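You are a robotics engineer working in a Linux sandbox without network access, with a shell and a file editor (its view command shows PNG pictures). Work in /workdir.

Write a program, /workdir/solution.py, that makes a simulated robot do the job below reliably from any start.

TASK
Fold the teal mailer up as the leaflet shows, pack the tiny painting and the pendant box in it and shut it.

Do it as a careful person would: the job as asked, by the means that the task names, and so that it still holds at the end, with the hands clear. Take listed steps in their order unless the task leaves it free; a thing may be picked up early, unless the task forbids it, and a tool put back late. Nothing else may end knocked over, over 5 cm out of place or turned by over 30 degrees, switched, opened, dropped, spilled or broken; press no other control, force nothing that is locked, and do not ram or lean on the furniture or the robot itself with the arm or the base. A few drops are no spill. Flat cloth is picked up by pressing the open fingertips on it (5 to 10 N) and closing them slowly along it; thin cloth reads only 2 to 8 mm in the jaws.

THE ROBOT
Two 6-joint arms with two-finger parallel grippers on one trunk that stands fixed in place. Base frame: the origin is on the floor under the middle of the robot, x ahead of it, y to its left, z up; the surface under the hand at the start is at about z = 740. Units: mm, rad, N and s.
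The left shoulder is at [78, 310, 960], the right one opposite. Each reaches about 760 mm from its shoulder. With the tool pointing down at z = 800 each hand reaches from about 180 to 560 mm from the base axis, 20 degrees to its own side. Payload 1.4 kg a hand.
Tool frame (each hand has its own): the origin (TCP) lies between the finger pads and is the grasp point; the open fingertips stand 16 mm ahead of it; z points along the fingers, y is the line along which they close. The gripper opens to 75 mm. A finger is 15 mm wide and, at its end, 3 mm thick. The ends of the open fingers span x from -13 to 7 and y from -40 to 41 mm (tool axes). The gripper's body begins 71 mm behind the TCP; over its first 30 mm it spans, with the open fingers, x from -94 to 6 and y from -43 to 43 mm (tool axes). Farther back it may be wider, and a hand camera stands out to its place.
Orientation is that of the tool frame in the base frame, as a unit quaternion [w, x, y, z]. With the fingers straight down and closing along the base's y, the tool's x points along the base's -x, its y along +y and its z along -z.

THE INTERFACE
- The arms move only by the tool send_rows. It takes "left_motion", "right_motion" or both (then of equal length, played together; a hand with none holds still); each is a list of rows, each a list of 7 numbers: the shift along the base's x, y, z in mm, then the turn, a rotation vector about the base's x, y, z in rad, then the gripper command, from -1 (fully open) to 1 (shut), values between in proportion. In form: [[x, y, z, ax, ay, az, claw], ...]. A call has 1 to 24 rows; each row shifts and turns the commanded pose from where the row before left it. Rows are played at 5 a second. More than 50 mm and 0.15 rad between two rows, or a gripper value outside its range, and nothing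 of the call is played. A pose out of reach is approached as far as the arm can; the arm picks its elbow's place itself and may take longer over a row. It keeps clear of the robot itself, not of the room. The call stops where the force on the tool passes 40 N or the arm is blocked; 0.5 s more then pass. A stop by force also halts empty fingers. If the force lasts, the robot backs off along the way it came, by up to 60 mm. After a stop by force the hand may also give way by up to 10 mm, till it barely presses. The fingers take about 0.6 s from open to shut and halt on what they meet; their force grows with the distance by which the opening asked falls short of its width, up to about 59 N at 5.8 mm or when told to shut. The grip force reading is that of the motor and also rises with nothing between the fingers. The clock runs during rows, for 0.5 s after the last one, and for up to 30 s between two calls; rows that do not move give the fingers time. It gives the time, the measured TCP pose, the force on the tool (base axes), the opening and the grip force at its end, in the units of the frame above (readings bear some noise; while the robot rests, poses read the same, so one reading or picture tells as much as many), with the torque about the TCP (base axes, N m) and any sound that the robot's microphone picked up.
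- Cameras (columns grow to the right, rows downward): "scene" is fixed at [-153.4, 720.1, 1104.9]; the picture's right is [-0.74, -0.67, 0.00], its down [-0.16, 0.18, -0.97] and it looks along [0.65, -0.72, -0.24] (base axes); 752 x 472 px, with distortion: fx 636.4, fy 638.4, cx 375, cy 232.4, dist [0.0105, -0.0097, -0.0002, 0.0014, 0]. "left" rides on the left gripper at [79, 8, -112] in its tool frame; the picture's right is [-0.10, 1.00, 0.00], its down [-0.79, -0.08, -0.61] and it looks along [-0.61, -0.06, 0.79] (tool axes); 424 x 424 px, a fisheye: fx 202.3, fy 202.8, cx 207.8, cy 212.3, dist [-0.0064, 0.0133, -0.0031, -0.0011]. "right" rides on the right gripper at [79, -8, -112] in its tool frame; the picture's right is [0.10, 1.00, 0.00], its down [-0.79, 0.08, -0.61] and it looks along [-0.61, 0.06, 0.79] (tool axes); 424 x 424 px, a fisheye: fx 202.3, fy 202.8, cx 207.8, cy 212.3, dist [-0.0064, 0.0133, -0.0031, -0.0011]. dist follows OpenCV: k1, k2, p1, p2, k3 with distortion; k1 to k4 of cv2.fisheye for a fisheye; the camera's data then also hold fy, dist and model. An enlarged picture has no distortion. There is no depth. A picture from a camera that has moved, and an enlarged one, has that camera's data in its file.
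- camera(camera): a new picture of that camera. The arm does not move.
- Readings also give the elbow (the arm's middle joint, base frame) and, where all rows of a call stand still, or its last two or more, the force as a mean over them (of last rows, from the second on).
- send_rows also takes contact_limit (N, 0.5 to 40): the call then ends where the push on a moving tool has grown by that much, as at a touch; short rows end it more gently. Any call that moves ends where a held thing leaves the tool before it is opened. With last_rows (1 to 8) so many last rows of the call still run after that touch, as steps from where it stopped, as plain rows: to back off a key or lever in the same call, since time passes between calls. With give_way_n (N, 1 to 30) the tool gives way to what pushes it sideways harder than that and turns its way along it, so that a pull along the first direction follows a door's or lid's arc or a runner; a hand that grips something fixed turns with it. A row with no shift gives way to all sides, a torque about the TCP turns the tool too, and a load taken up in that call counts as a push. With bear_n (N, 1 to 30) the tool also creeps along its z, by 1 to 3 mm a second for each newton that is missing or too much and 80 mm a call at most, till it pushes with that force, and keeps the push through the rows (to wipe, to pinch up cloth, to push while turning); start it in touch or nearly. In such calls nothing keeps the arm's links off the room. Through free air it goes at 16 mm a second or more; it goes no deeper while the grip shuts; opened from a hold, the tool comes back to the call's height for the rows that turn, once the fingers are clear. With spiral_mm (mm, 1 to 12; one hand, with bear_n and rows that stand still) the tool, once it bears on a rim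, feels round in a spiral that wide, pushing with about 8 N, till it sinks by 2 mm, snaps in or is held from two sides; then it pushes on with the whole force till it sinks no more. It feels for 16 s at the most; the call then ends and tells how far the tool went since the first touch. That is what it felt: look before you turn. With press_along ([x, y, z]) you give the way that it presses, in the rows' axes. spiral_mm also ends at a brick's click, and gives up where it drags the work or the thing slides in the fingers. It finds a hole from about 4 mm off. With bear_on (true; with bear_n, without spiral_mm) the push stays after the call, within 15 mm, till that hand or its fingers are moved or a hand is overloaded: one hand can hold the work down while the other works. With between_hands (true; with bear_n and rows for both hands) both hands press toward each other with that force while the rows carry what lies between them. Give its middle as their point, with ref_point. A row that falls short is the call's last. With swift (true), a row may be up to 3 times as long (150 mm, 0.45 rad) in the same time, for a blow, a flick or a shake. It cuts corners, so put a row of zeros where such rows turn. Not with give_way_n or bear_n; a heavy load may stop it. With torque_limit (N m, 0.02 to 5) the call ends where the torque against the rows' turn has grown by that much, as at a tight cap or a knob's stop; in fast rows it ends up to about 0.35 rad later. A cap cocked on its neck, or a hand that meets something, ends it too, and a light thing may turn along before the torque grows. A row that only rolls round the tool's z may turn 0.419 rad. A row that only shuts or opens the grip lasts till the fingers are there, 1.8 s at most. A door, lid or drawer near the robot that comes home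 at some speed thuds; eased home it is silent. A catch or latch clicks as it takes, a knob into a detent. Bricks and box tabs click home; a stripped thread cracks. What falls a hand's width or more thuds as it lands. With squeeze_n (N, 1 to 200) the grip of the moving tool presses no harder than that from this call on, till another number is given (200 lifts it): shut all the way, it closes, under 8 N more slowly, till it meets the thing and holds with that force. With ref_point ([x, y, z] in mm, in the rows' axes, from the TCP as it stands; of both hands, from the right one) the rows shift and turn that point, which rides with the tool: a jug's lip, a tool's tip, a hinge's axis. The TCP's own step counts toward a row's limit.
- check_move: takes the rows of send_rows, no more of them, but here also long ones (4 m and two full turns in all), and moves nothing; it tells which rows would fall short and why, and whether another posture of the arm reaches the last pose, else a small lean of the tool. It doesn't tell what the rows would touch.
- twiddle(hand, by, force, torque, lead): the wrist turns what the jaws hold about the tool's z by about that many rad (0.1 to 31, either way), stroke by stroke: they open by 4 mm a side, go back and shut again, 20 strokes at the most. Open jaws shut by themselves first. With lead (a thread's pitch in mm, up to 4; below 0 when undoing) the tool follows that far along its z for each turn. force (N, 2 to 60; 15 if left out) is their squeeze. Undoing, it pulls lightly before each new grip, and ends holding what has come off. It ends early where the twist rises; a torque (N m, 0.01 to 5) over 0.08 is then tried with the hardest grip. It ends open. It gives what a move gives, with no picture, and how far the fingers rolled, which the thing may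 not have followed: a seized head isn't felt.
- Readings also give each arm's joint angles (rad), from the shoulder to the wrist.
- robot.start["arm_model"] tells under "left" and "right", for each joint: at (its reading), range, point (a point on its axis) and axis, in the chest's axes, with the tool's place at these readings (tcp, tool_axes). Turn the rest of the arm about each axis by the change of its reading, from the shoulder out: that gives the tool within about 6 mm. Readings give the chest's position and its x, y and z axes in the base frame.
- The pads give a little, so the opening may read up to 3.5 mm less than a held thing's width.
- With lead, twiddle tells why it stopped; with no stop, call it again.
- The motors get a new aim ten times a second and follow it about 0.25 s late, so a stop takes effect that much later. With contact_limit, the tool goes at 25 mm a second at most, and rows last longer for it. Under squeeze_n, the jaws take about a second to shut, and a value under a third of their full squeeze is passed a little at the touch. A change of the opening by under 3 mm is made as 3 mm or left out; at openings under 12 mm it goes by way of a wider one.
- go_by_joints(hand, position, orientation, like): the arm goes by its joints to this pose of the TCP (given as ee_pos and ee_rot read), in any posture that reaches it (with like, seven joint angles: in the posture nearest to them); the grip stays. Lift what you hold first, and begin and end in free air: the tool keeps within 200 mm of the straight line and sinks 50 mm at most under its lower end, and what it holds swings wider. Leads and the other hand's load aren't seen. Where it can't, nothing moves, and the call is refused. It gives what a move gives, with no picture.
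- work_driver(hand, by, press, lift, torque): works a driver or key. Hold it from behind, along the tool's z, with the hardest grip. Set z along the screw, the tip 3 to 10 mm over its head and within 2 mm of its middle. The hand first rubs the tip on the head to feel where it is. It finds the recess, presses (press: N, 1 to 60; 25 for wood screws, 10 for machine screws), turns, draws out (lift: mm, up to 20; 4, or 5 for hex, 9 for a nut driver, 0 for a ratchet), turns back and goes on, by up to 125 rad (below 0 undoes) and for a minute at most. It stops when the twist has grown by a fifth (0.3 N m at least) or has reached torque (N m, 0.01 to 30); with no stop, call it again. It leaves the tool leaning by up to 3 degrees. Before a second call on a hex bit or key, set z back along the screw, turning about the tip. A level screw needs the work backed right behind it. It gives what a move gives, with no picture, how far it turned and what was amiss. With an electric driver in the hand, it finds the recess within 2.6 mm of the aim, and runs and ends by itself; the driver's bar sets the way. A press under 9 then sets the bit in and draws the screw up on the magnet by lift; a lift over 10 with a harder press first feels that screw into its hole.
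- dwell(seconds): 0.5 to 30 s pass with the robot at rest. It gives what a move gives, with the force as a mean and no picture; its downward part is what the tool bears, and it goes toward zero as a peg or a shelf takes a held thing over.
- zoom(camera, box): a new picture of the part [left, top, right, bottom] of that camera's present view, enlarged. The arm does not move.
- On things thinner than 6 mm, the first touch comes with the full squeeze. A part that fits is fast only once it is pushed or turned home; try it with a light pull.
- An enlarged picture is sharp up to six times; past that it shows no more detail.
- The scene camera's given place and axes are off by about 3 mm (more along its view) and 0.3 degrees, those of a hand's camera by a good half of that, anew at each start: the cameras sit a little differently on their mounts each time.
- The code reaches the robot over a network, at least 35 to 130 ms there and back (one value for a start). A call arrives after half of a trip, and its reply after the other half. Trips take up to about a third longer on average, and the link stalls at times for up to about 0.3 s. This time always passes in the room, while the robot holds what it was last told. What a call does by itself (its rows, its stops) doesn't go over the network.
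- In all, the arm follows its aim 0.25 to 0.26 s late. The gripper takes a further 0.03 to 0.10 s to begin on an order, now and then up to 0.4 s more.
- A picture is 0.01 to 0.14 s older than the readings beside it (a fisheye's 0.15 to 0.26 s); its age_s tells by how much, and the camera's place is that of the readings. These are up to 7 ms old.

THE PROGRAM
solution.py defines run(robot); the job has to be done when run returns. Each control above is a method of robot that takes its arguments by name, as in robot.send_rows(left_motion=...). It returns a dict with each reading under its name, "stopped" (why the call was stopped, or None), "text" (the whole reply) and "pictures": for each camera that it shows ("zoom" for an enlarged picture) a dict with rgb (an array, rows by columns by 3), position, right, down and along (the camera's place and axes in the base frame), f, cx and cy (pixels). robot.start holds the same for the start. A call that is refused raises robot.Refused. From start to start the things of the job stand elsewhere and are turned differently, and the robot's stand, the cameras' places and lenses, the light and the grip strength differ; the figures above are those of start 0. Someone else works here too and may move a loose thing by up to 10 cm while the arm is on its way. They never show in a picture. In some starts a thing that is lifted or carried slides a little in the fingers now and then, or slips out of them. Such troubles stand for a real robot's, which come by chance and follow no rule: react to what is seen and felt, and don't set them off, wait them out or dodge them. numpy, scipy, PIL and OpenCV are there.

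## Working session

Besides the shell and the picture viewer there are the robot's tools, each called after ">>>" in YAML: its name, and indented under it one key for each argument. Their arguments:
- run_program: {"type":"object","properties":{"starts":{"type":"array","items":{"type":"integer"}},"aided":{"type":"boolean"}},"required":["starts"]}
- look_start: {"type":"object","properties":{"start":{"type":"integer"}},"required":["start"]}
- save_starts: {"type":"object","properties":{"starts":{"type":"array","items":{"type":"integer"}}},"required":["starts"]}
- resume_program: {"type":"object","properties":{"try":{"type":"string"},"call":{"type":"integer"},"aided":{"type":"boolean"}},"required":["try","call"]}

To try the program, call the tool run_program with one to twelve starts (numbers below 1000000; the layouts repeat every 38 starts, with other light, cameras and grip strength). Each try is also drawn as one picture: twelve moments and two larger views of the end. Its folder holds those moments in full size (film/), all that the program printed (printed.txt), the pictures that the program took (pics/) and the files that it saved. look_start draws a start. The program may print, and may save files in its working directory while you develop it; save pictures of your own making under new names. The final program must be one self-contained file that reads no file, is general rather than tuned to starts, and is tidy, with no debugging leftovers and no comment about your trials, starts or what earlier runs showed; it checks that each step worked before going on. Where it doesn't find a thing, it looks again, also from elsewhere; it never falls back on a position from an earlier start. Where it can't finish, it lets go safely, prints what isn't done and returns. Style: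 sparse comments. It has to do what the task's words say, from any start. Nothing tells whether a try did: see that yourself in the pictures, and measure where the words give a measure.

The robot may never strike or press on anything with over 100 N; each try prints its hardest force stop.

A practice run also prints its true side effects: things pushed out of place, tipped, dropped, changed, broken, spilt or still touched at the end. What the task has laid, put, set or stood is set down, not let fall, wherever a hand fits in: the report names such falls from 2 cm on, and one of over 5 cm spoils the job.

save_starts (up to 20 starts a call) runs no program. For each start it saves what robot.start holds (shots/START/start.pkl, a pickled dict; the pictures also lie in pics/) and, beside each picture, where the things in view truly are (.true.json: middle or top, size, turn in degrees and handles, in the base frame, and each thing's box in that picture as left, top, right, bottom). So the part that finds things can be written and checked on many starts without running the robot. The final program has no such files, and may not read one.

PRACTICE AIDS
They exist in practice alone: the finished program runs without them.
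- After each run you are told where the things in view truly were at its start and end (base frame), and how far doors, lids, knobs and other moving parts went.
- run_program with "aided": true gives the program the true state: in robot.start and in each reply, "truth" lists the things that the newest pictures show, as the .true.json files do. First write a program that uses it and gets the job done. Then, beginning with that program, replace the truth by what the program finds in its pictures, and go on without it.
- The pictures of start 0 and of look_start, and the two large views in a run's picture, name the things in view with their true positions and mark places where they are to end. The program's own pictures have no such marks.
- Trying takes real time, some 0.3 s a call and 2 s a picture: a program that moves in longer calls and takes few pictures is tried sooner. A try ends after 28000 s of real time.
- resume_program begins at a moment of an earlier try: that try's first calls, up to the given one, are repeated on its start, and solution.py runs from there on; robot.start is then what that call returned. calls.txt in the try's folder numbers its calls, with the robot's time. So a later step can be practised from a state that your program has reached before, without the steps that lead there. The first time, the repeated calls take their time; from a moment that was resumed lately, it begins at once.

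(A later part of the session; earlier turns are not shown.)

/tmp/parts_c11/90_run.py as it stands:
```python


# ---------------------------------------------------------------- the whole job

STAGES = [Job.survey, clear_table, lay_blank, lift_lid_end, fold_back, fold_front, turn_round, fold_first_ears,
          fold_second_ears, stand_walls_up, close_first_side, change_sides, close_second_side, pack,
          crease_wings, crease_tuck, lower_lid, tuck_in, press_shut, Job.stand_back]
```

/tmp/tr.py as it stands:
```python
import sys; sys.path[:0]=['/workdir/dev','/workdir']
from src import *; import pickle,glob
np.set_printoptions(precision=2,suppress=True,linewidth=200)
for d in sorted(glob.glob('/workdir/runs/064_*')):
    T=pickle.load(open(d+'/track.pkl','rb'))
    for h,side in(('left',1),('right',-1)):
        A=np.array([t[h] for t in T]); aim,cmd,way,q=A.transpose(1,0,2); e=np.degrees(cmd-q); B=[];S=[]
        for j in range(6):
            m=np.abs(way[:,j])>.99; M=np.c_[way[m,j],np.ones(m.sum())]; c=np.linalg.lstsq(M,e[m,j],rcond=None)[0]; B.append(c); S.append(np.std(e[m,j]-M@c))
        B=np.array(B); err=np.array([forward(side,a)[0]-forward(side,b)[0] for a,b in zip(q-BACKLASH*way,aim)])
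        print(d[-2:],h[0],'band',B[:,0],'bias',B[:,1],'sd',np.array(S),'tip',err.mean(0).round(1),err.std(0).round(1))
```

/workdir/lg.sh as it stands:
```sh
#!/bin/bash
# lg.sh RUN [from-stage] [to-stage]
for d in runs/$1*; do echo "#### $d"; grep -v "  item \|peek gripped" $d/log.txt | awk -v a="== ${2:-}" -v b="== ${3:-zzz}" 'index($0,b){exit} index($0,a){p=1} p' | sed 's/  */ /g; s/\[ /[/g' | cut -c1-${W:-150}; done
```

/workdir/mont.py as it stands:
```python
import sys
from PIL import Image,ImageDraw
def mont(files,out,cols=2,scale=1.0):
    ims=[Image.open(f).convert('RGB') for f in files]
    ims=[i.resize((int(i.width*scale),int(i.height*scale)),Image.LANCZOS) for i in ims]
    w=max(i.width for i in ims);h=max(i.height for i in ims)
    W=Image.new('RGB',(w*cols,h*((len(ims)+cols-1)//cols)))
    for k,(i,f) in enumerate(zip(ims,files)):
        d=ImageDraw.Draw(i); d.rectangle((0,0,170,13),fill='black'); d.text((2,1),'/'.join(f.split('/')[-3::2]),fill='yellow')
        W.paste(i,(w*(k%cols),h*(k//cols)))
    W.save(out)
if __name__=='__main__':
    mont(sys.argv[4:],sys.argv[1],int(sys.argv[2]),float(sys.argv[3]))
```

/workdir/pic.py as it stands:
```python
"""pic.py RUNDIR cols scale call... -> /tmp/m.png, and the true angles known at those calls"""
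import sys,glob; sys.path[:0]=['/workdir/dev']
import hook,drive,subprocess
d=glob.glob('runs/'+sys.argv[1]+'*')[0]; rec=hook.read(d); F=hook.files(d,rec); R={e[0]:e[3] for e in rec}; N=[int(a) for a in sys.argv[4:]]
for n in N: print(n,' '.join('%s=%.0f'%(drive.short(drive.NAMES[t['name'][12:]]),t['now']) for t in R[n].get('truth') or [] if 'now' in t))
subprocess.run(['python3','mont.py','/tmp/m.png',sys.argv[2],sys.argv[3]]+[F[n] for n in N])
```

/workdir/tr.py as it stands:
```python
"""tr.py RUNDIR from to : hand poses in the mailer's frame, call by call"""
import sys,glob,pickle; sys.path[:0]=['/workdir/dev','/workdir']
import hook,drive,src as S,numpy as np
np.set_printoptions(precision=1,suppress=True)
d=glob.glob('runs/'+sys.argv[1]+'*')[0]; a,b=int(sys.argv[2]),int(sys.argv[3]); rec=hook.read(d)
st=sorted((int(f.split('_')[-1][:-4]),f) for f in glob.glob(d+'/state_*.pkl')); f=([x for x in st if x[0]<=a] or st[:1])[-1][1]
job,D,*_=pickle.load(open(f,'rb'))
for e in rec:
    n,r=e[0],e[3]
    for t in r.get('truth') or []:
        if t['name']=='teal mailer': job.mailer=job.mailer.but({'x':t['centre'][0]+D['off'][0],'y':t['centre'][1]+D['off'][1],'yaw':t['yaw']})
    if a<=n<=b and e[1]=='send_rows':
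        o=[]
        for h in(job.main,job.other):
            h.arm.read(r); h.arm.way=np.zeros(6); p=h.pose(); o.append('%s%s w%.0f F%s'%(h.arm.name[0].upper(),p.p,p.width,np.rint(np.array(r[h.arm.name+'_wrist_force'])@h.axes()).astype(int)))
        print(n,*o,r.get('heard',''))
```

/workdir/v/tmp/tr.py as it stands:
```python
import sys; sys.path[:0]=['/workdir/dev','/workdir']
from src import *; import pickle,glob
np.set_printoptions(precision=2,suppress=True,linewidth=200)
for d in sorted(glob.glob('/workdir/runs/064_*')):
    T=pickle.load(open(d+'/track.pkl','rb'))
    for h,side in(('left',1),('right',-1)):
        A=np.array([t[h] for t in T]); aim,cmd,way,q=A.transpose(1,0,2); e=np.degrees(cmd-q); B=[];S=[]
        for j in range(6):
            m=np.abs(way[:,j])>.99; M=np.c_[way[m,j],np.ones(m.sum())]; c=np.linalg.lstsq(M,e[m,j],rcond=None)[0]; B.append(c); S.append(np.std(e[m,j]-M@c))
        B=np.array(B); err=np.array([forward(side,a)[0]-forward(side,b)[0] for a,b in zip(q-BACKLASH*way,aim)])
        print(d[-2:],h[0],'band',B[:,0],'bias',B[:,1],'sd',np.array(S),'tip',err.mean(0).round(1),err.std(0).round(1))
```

```bash
cd /workdir && W=140 ./lg.sh 077_start65 shut_lid | head -18; W=140 ./lg.sh 077_start60 shut_lid | sed -n '5,40p' | grep -v forks; python3 sm.py 075,077 'shut_lid:forks' d,lid,tuck | cut -c1-110; python3 pic.py 077_start65 3 0.55 603 638 648 656; cp /tmp/m.png /tmp/m1.png
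```

```text
#### runs/077_start65
599 == shut_lid t=877
603 peek forks d[-0 -1 -0] t0 tuck=83 lid=13 | L[81 8 131] e[-2 -3 -1] w75 R[82 10 131] e[0 -1 -2] w75
605 peek forks d[4 -2 -0] t0 tuck=81 w+=95 lid=15 w-=90 | L[55 8 130] e[2 -3 -2] w75 R[55 9 130] e[2 -2 -3] w75
607 peek forks d[12 -2 1] t0 tuck=76 w+=101 lid=44 w-=98 | L[53 -32 105] e[-6 -8 -2] w55 R[55 -29 106] e[-4 -5 -1] w54
612 look [447, -2, -92] t0 tuck=78 w+=87 lid=41 w-=87 | err 1.8 -0.4 0.3 
619 look [448, -2, -92] t0 tuck=76 back=91 | err 1.1 -0.0 0.3 
626 look [449, -3, -91] t0 | err -0.0 1.0 -0.4 
633 look [449, -3, -91] t0 | err 0.3 0.0 -0.3 
638 peek bent d[-0 -0 0] t0 tuck=100 | L[9 3 118] e[14 -7 1] w74 R[86 -15 60] e[2 -4 -4] w0
642 look [449, -3, -91] t0 | err 1.9 -0.9 -0.3 
648 peek entered d[9 -2 -7] t0 tuck=90 lid=61 | L[7 -20 94] e[22 4 -2] w43 R[85 -14 61] e[2 -2 -3] w0
652 look [460, -6, -98] t0 | err 0.3 -2.1 0.1 
656 peek entered d[6 -1 -2] t0 tuck=78 lid=81 front=91 | L[6 -31 70] e[22 -29 -14] w38 R[83 -13 61] e[2 -1 -3] w0
660 look [466, -9, -100] t0 | err 1.4 -0.3 -0.3 
TROUBLE the tuck missed the inside of the front wall shut_lid:2031 tuck_in:2008 require:23
661 peek trouble d[-1 0 0] t0 | L[4 -39 70] e[20 -31 -15] w38 R[83 -17 61] e[2 0 -3] w0
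661 trouble the tuck missed the inside of the front wall
580 look [437, 4, -91] t0 w+=88 w-=88 | err 2.5 2.5 0.3 
587 look [439, 2, -90] t0 back=91 | err 0.5 3.2 -0.2 
594 look [439, 3, -90] t0 tuck=70 | err 1.1 1.7 -0.4 
601 look [439, 3, -90] t0 | err 1.1 1.9 -0.5 
606 peek bent d[-1 -2 1] t0 tuck=102 | R[7 -2 105] e[7 -4 -2] w75 L[87 -15 61] e[2 -4 -3] w0
610 look [439, 3, -90] t0 | err 2.4 1.8 -0.6 
616 peek entered d[2 -2 3] t0 lid=50 tuck=116 | R[4 -14 99] e[5 18 3] w44 L[87 -16 60] e[2 -4 -4] w0
620 look [443, 3, -88] t0 | err -0.1 3.9 -0.6 tuck+23
624 peek entered d[0 -4 -0] t0 lid=60 tuck=104 | R[3 -30 87] e[4 15 15] w46 L[85 -14 61] e[2 -4 -3] w0
628 look [443, 3, -89] t0 | err 0.3 3.6 0.1 
TROUBLE the tuck missed the inside of the front wall shut_lid:2031 tuck_in:2008 require:23
629 peek trouble d[-0 -4 -0] t0 | R[3 -30 86] e[4 15 14] w46 L[85 -15 60] e[2 -4 -4] w0
629 trouble the tuck missed the inside of the front wall
643 look [444, 2, -89] t0 | err 2.1 3.5 -0.3 
644 == shut_lid t=912
657 look [454, 4, -89] t0 w+=88 w-=88 | err 2.4 2.0 0.1 
664 look [454, 3, -89] t0 lid=55 | err 1.0 2.5 0.3 
671 look [454, 5, -89] t0 tuck=70 | err 1.3 2.3 0.3 
678 look [455, 5, -89] t0 | err 0.2 3.2 0.3 
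683 peek bent d[-0 -3 -0] t0 lid=52 tuck=106 | R[6 -5 94] e[9 3 -2] w73 L[86 -14 60] e[2 -4 -4] w0
687 look [455, 5, -89] t0 | err 1.7 2.9 -0.1 
693 peek entered d[-1 -3 0] t0 | R[4 -21 98] e[6 7 -3] w45 L[85 -16 60] e[1 -4 -4] w0
697 look [456, 5, -89] t0 | err 0.6 2.9 0.1 
701 peek entered d[-1 -3 -0] t0 lid=68 | R[3 -30 78] e[5 -1 0] w45 L[85 -15 60] e[1 -3 -4] w0
705 look [456, 5, -89] t0 | err 1.0 2.3 0.3 tuck+16
707 peek freed d[-1 -2 1] t0 tuck=104 | R[5 -33 80] e[2 14 -4] w75 L[86 -15 61] e[1 -4 -3] w0
709 peek lowered d[-1 -2 -0] t0 lid=81 tuck=98 | R[6 -37 68] e[2 14 1] w75 L[86 -15 61] e[1 -4 -3] w0
718 look [455, 5, -89] t0 | err 1.7 1.4 -0.1 tuck+6
730 look [455, 4, -88] t0 | err 1.8 3.5 -1.3 
730 trouble it did not come out right
744 look [455, 4, -88] t0 | err 1.5 3.5 -1.4 
END 744 t=1020
075_50 
075_51 482(-3 -1 1/13/84) 484(2 -3 1/16/80) 486(11 -3 1/44/75)
075_52 476(-1 1 -0/13/82) 478(3 -0 -0/13/81) 480(12 -0 -0/45/73)
075_53 521(-0 -1 1/13/83) 523(4 -0 -0/16/80) 525(11 -0 -0/44/73)
075_54 504(-0 -0 0/16/78) 506(3 1 0/18/78) 508(8 1 -1/47/64)
075_55 
077_56 583(-1 -1 -0/15/80) 585(3 -1 1/18/78) 587(7 -2 -0/46/62)
077_57 559(-2 -1 -0/14/81) 561(0 -0 -0/14/81) 563(10 -0 1/41/79) 636(3 -1 -1/24/76) 638(7 -3 -2/25/76) 640(15 
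077_58 545(-1 -3 0/16/78) 547(1 -3 0/16/78) 549(10 -3 1/45/67)
077_59 636(-2 1 -0/14/82) 638(3 1 -0/17/78) 640(10 0 -0/47/67)
077_60 571(-0 -2 0/14/82) 573(6 0 -1/19/77) 575(14 -1 -1/47/66) 648(2 -4 0/60/65) 650(6 -2 0/47/65) 652(7 -2 0
077_61 553(-2 -2 -0/14/82) 555(2 -1 -0/17/79) 557(8 -1 -0/44/75) 630(1 -2 -1/24/75) 632(5 -2 -0/27/75) 634(15 
077_62 
077_63 624(-2 -2 0/15/81) 626(2 -1 0/19/77) 628(10 0 -1/48/64)
077_64 
077_65 603(-0 -1 -0/13/83) 605(4 -2 -0/15/81) 607(12 -2 1/44/76) 680(-1 -2 1/81/60) 682(3 0 1/81/60) 684(9 -2 
603 w+=60 w-=59 t-=92 t+=91 tuck=83 lid=13 o-=90 o+=90 i+=88 i-=88 be+=90 be-=90 fe-=90
638 t+=91 w+=88 lid=41 tuck=100 o+=90 fe+=90 i+=88 be+=90 w-=87 t-=92 front=90 back=91 i-=88
648 t+=91 w+=89 tuck=90 o+=90 lid=61 i+=88 fe+=90 be+=90 front=90 w-=88 t-=92 fe-=90 i-=88
656 t+=91 w+=88 tuck=78 o+=90 i+=88 fe+=90 lid=81 front=91 be+=90 w-=89 t-=92 fe-=90
```

View /tmp/m1.png

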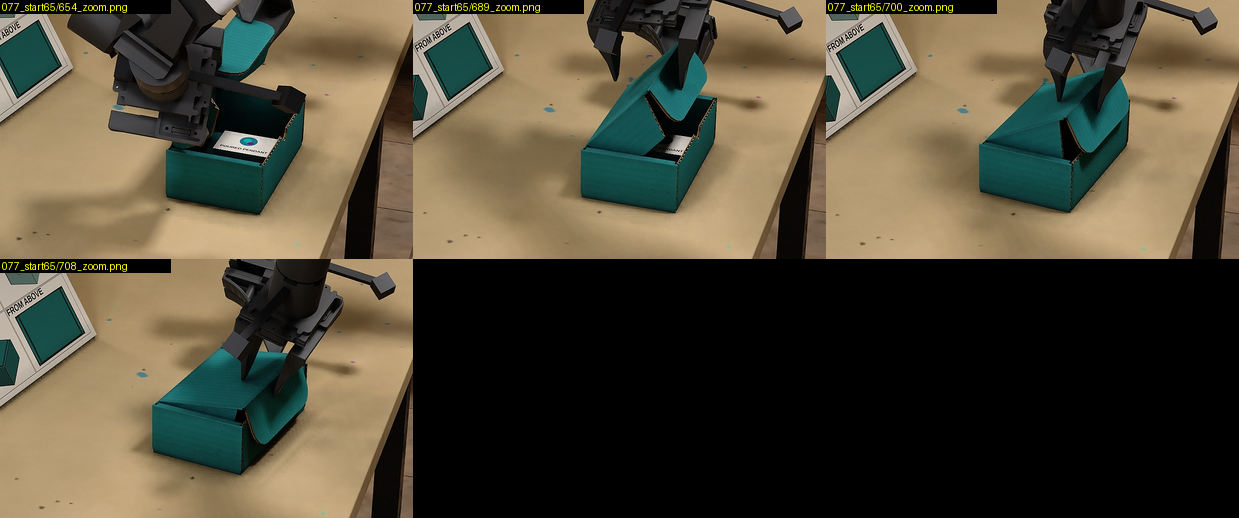

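```bash
cd /workdir && python3 tr.py 077_start65 627 656 | cut -c1-60;  python3 tr.py 077_start58 576 598 | cut -c1-60; python3 sm.py 075,077 'shut_lid:bent' main | cut -c1-60
```

```text
627 L[  8.9  -8.  125.3] w74 F[ 0 -1  2] R[121.4  -7.6  82.2
629 L[  8.6  -8.3 124.9] w74 F[0 0 3] R[ 84.9 -15.3  60.5] w
634 L[  9.4  -7.  122.9] w74 F[ 1 -3  2] R[ 84.9 -15.7  60.4
635 L[  9.9  -3.6 119.9] w74 F[ 4 -6  2] R[ 84.9 -15.7  59.7
636 L[  9.4   1.1 118.4] w74 F[ 4 -7  2] R[ 85.6 -15.2  59.7
637 L[  8.7   2.6 117.1] w74 F[ 4 -7  2] R[ 85.6 -15.2  59.7
643 L[  7.1 -10.  119.7] w40 F[1 2 3] R[ 84.9 -14.4  60.1] w
644 L[  5.5 -14.2 117.2] w43 F[1 3 3] R[ 84.8 -14.1  60.3] w
645 L[  5.1 -17.3 113.6] w43 F[3 2 6] R[ 84.7 -14.2  60.5] w
646 L[  4.8 -29.   99. ] w43 F[2 2 4] R[ 84.7 -14.2  60.5] w
647 L[  4.5 -30.5  94.2] w43 F[3 2 4] R[ 84.7 -14.2  60.5] w
653 L[  2.8 -32.8  88. ] w39 F[ 1 -1  4] R[ 84.  -14.1  60.4
654 L[  3.7 -34.7  76.9] w38 F[2 0 4] R[ 82.4 -15.1  60.7] w
655 L[  3.8 -36.9  71.1] w38 F[ 1 -2  5] R[ 82.6 -16.1  60.7
576 L[  9.9 -15.6 114.6] w73 F[ 2 -2  3] R[ 85.2 -12.6  58.9
577 L[  9.3 -11.1 108. ] w73 F[ 3 -5  2] R[ 85.3 -12.9  58.1
578 L[  8.7  -8.8 106.8] w73 F[ 3 -6  1] R[ 85.3 -12.9  58.1
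579 L[  8.8  -0.2 105.4] w73 F[ 3 -6  1] R[ 85.3 -12.9  58.1
585 L[  3.3  -3.6 113.8] w44 F[0 2 2] R[ 85.2 -13.7  58.9] w
586 L[  1.6  -8.2 109.3] w48 F[0 3 4] R[ 85.  -13.9  59.2] w
587 L[  1.8 -12.4 104. ] w44 F[1 5 3] R[ 85.1 -14.1  58.8] w
588 L[  1.3 -14.1 101.3] w44 F[0 4 2] R[ 85.1 -14.1  58.8] w
589 L[  1.4 -15.9  99.3] w44 F[-1  5  1] R[ 85.1 -14.1  58.8
595 L[  0.1 -23.7  95.1] w45 F[-1  4  1] R[ 85.8 -13.2  59.1
596 L[  0.7 -29.1  88.1] w45 F[-1  3  2] R[ 85.6 -14.7  59.1
597 L[  0.7 -31.5  80.4] w45 F[-1  2  2] R[ 85.6 -14.7  59.1
075_50 
075_51 514(L[8 5 116] e[12 -5 1] w73)
075_52 508(R[9 -1 108] e[14 -6 -3] w75)
075_53 553(R[9 -2 108] e[16 -6 -3] w74)
075_54 536(R[8 2 107] e[14 0 0] w74)
075_55 
077_56 618(L[6 -4 104] e[5 -6 -3] w74)
077_57 594(R[7 8 121] e[12 -2 -1] w75)
077_58 580(L[7 -1 106] e[12 -5 -3] w73)
077_59 671(L[8 -3 106] e[11 -6 -1] w73)
077_60 606(R[7 -2 105] e[7 -4 -2] w75) 683(R[6 -5 94] e[9 3 
077_61 588(L[6 3 116] e[9 -4 1] w73) 665(L[5 9 118] e[7 5 -2
077_62 
077_63 659(R[7 -4 102] e[13 -5 -4] w74)
077_64 
077_65 638(L[9 3 118] e[14 -7 1] w74) 715(L[7 -9 83] e[8 -1 
```

```bash
cd /workdir && wc -l parts/*.py && ls runs | tail -15
```

```text
  374 parts/10_base.py
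  110 parts/20_mailer.py
  228 parts/30_vision.py
  135 parts/35_table.py
  100 parts/40_eyes.py
  124 parts/50_hand.py
   85 parts/60_job.py
  133 parts/65_goods.py
  140 parts/70_drag.py
  154 parts/75_walls.py
  232 parts/80_sides.py
  223 parts/85_shut.py
   46 parts/90_run.py
 2084 total
075_start52
075_start53
075_start54
075_start55
076_start50
077_start56
077_start57
077_start58
077_start59
077_start60
077_start61
077_start62
077_start63
077_start64
077_start65
```

```bash
cd /workdir && cat parts/85_shut.py parts/90_run.py
```

```text
# ---------------------------------------------------------------- packing and shutting

def pack_item(job, arm, name):
    body = job.body
    way = pick_up(job, arm, name, PACKING_WAYS)
    if not way:
        park(job, arm, name)
        way = pick_up(job, arm, name, PACKING_WAYS)
    require(way, f'the {name} is out of reach')
    lifted = arm.goal()
    job.way_back[arm] = [shifted(lifted, -18 * Z)]
    job.look()
    mailer = job.mailer
    inside = Item(name, mailer.origin + mailer.axes @ vec(-31 * arm.side, 4, CARD), mailer['yaw'] + 90)
    place = item_grip(inside, way, 0)
    beside = shifted(place, 24 * Z + mailer.axes @ vec(-140 * arm.side, -10, 0))
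    body.move({arm: [beside._replace(p=vec(*beside.p[:2], lifted.p[2]))]}, step=15)
    require(holds(arm, name), f'the {name} slipped out')
    job.way_back[arm] = [shifted(beside, 50 * Z), shifted(beside, -(24 + CARD) * Z)]
    body.move({arm: [shifted(beside, 50 * Z), shifted(place, 74 * Z + mailer.axes @ (-10 * Y))]}, step=15)
    job.peek('over')  #D
    carried = holds(arm, name)
    if carried:
        body.move({arm: [shifted(place, 30 * Z), place]}, step=8)
        body.move({arm: [shifted(place, width=arm.opening + 8)]}, rows=4)
        job.peek('set')  #D
        body.move({arm: [drawn_back(shifted(place, 30 * Z), 60, arm.width)]}, step=12)
    del job.way_back[arm]
    body.swing({arm: sided(arm, vec(350, -220, 900), 0, 180, 25)})
    if not carried:
        # It fell either into the mailer or beside it.
        with suppress(Trouble):
            spot_item(job, name)
            return
    job.packed.add(name)


def pack(job):
    """Set the goods side by side in the mailer."""
    bring_home(job.main)
    job.stand_back()
    for arm, name in goods_arms(job):
        if name not in job.packed:
            pack_item(job, arm, name)
    job.look()


def wing_grip(lean, fold, force=NONE):
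    """Fingers on a wing that is folded in by `fold`, with the lid leaning in by `lean`."""
    along, inward = vec(0, -sin(lean), cos(lean)), vec(0, -cos(lean), -sin(lean))
    out = X * cos(fold) + inward * sin(fold)
    R = tool_along(-along * cos(50) - out * sin(50), along * sin(50) - out * cos(50))
    return Pose(on_lid(58, lean, x=77) + 24 * out, R, force=force)


def tuck_grip(lean, angle):
    """Fingers on the tuck's end, which stands at `angle` from the upright."""
    out = vec(0, -sin(angle), cos(angle))
    R = tool_along(-out * cos(20) - X * sin(20), out * sin(20) - X * cos(20))
    return Pose(on_lid(104.5, lean, x=35) + 24 * out, R)


def crease_wings(job):
    bring_home(job.main)
    hands = job.main, job.other
    before = [job.mailer[hand.own('wing')] for hand in hands]
    grips = {hand: wing_grip(job.mailer.lean, fold) for hand, fold in zip(hands, before)}
    go({hand: [at(185, -10, 150, tool(180, 0, 50), 40), drawn_back(grips[hand], 65, 40)] for hand in hands},
       squeeze_n=ANY_SQUEEZE)
    go({hand: [drawn_back(grips[hand], 0, 40)] for hand in hands}, rows=4)
    go({hand: [grips[hand], wing_grip(0, fold)] for hand, fold in zip(hands, before)}, rows=4, squeeze_n=4)
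    job.peek('pinched')  #D
    for hand in hands:
        hand.pinch(hand.goal(), 'a wing')
    for folds, rows, seconds in ((20, 105), 16, 6), ((105, 45), 16, 6), ((58, 58), 8, 0.5):
        follow({hand: [wing_grip(0, fold, -2 * Z) for fold in np.linspace(a, b, rows)]
                for hand, a, b in zip(hands, before, folds)})
        job.peek('wings')  #D
        job.body.wait(seconds)
        before = folds
    job.mailer = job.mailer.but({('wing', 1): 57, ('wing', -1): 57})


def let_go(hand, distance):
    grip = hand.goal()
    hand.go(drawn_back(grip, 0, 30), rows=3)
    hand.hover(drawn_back(grip, distance, 30))


def crease_tuck(job):
    main, other = job.main, job.other
    let_go(main, 70)
    other.go(wing_grip(15, 58), rows=3)
    first = 15, 15 + job.mailer['tuck']
    grip = tuck_grip(*first)
    main.hover(drawn_back(grip, 65, 40))
    main.go(drawn_back(grip, 0, 40), rows=4)
    main.pinch(grip, 'the tuck', rows=3, squeeze_n=4)
    job.peek('tuck held')  #D
    for start, end, rows, seconds in (first, (-22, 80), 16, 8), ((-22, 80), (12, 72), 8, 0.5):
        way = np.linspace(start, end, rows)
        follow({main: [tuck_grip(*angles) for angles in way], other: [wing_grip(lean, 58) for lean, _ in way]})
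        job.peek('tuck')  #D
        job.body.wait(seconds)
    let_go(main, 55)
    main.hover(at(170, -30, 190, tool(150, -20, 55), 30))
    other.follow([wing_grip(lean, 58, -3 * Z) for lean in (16, 20, 24, 27)])
    job.body.wait(4)
    other.go(wing_grip(15, 58), rows=3)
    let_go(other, 70)
    job.look({'lid': 5, 'tuck': 55})


def flaps_creased(job):
    return job.mailer['tuck'] > 40 and all(job.mailer['wing', side] for side in (1, -1))


def fork(x, y, z, width, force=(0, 0)):
    """Open fingers from the side: the lower one at x, for the wing; the upper one at y and z, for the tuck."""
    fingers = tool(90, -15, 56)[:, 2]
    R = tool_along(fingers, Y - fingers * fingers[1])
    down = -np.sign(R[2, 1]) * width * R[:, 1]
    return Pose(vec(x - down[0], y, z) + down / 2, R, width, vec(force[0], 0, force[1]))


def lower_lid(job):
    """Lead the lid down by the tuck's root while both wings are pushed inside the walls."""
    hands, lean = (job.main, job.other), job.mailer.lean
    first = max(lean, 18)
    _, y, z = on_lid(104.5, lean)

    def forked(lean, x=75, force=(-2, -2)):
        _, y, z = on_lid(104.5, lean)
        return fork(x, y - np.interp(lean, [10, 50], [14, -3]), z + np.interp(lean, [3, 20], [8, 3]),
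                    np.interp(lean, [20, 52], [75, 55]), force)

    go({hand: [fork(150, y - 14, z + 30, FULL_WIDTH)] for hand in hands}, squeeze_n=ANY_SQUEEZE)
    go({hand: [fork(104, y - 14, z + 28, FULL_WIDTH)] for hand in hands}, step=12)
    for path in ([forked(a, 104, (0, -2)) for a in np.linspace(lean, first, 7)],
                 [forked(first, x, (-2 * (104 - x) / 29, -2)) for x in np.linspace(100, 75, 7)],
                 [forked(a) for a in ramp(first, 51, 3)]):
        follow({hand: path for hand in hands})
        job.peek('forks')  #D
    go({hand: [shifted(hand.goal(), vec(22, 0, -4), force=-1.5 * Z)] for hand in hands}, rows=4)
    job.look({'lid': 45, 'tuck': 70, ('wing', 1): 88, ('wing', -1): 88})
    require(job.mailer.lean > 36, 'the wings did not go in')


def over_ridge(lean, bend, tilt, width=None, force=NONE):
    """Fingers astride the crease between lid and tuck, the front one on the tuck; with no width, the other on the lid."""
    across, outside = vec(0, cos(tilt), sin(tilt)), vec(0, cos(lean), sin(lean))
    angle, down = lean + bend, np.cross(across, X)
    front = on_lid(104.5, lean, x=4) + 30 * vec(0, -sin(angle), cos(angle)) + 2 * vec(0, cos(angle), sin(angle))
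    width = width or min(FULL_WIDTH, (on_lid(0, lean, 2) - front) @ outside / (across @ outside))
    R = tool_along(down * cos(22) - X * sin(22), -X * cos(22) - down * sin(22))
    return Pose(front + width / 2 * across - 2 * down, R, width, force)


def bend_tuck(job):
    """Push the tuck under the lid, while the other hand steadies the mailer. Gives the main hand's lead."""
    main, other, R = job.main, job.other, tool(90, -10, 55)
    main.go(shifted(main.goal(), vec(55, 0, 12)), rows=3)
    above = shifted(over_ridge(45, 62, 0, FULL_WIDTH), 40 * Z)
    main.hover(above._replace(p=vec(110, -15, 175)), above)
    job.look()
    main.go(over_ridge(job.mailer.lean, job.mailer['tuck'], 0, FULL_WIDTH, -Z), rows=5)
    other.hover(shifted(other.goal(), vec(60, 0, 10)), rows=3)
    job.look()
    other.hover(at(125, -10, 85, R))
    other.go(at(85, -10, 72, R), at(85, -10, 64, R, force=-11 * Z), rows=4)
    job.look()
    lead = main.track([over_ridge(job.mailer.lean, bend, 0, FULL_WIDTH, vec(0, push, -1.5))
                       for bend, push in np.linspace((job.mailer['tuck'] + 4, 0.5), (104, 3), 8)])
    job.peek('bent')  #D
    job.look({'tuck': 104})
    return lead


def tuck_in(job):
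    """Take the bent tuck and the lid between the fingers, and lower the tuck behind the front wall."""
    main, other, lead = job.main, job.other, bend_tuck(job)
    extra, lean = np.clip(104 - job.mailer['tuck'], -10, 15), job.mailer.lean
    lead = main.track([over_ridge(lean - 6 + a, 106 + extra, 0, force=vec(0, 3 - a / 5, -1.5 - a / 8))
                       for a in (0, 3, 6, 8)], lead)
    for start, end, bend in (lean + 3, 54, 110), (56, 70, 112):
        lead = main.track([over_ridge(a, bend + extra, max(a - 47, 0), force=vec(0, 1.4, -2.5))
                           for a in np.linspace(start, end, 6)], lead)
        job.peek('entered')  #D
        job.look({'lid': end, 'tuck': bend})
        extra = np.clip(extra + bend - job.mailer['tuck'], -10, 20)
    require(tuck_is_in(job), 'the tuck missed the inside of the front wall')
    grip = main.pose()._replace(R=main.goal().R)
    finger, level = grip.p + grip.width / 2 * vec(0, cos(23), sin(23)), over_ridge(45, 62, 0).R
    press = [by_finger(swung(grip._replace(p=finger), on_lid(0, 0), X, a).p, level, FULL_WIDTH, Y, -4 * Z)
             for a in range(2, 20, 3)]
    main.go(press[0], rows=4)
    job.peek('freed')  #D
    main.follow(press[1:])
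    job.peek('lowered')  #D
    main.hover(shifted(press[0], 40 * Z), rows=3)
    other.go(shifted(other.goal(), 2 * Z), rows=3)
    other.hover(shifted(other.goal(), vec(65, 0, 35)))
    job.look({'lid': 82, 'tuck': 95})


def tuck_is_in(job):
    return job.mailer.lean > 63 and job.mailer['tuck'] > 84


def shut_lid(job):
    main, R = job.main, tool(180, -20, 35)
    if not tuck_is_in(job):
        lower_lid(job)
        tuck_in(job)
    require(tuck_is_in(job), 'the tuck came out again')
    main.hover(Pose(on_lid(85, 70, 25), R))
    main.follow([Pose(on_lid(85, lean, 3), R, force=-np.interp(lean, [70, 90], [2, 8]) * Z) for lean in range(72, 93, 3)])
    job.body.wait(15)
    main.hover(at(30, -30, 120, R), rows=4)
    job.stand_back()
    job.look({'lid': 90, 'tuck': 90})


# ---------------------------------------------------------------- the whole job

Task = namedtuple('Task', 'name done steps')
TASKS = [
    Task('finding the mailer', lambda job: job.items, [Job.survey]),
    Task('setting the goods aside', lambda job: len(job.parked) == len(GOODS), [clear_table]),
    Task('the back wall', lambda job: job.mailer['back'] > 70, [lay_blank, lift_lid_end, fold_back]),
    Task('the front wall', lambda job: job.mailer['front'] > 70, [fold_front]),
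    Task('the ears', lambda job: ears_folded(job.other), [fold_first_ears]),
    Task('the first side wall', lambda job: side_is(job.other, LATCHED),
         [fold_second_ears, stand_walls_up, close_first_side]),
    Task('the second side wall', lambda job: side_is(job.main, LATCHED), [close_second_side]),
    Task('packing', lambda job: len(job.packed) == len(GOODS), [pack]),
    Task('the wings and the tuck', flaps_creased, [crease_wings, crease_tuck]),
    Task('shutting the lid', lambda job: job.mailer.lean > 85 and tuck_is_in(job), [shut_lid])]


def carry_out(job, task):
    """Work at a task till it is seen to be done, starting afresh after a mishap. Tells whether it is done."""
    for _ in range(4):
        try:
            for step in task.steps:
                step(job)
            require(task.done(job), 'it did not come out right')
            return True
        except (Trouble, job.body.robot.Refused) as trouble:
            print(f'Trouble with {task.name}: {trouble}.')
            job.note('trouble', trouble)  #D
        with suppress(Trouble, job.body.robot.Refused):
            job.withdraw()
            if job.items:
                job.look()
        if task.done(job):
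            return True
    return False


def run(robot):
    job = Job(robot)
    for number, task in enumerate(TASKS):
        if not carry_out(job, task):
            print('Not done: ' + ', '.join(task.name for task in TASKS[number:]) + '.')
            return
    print('The mailer is folded, packed and shut.')
```

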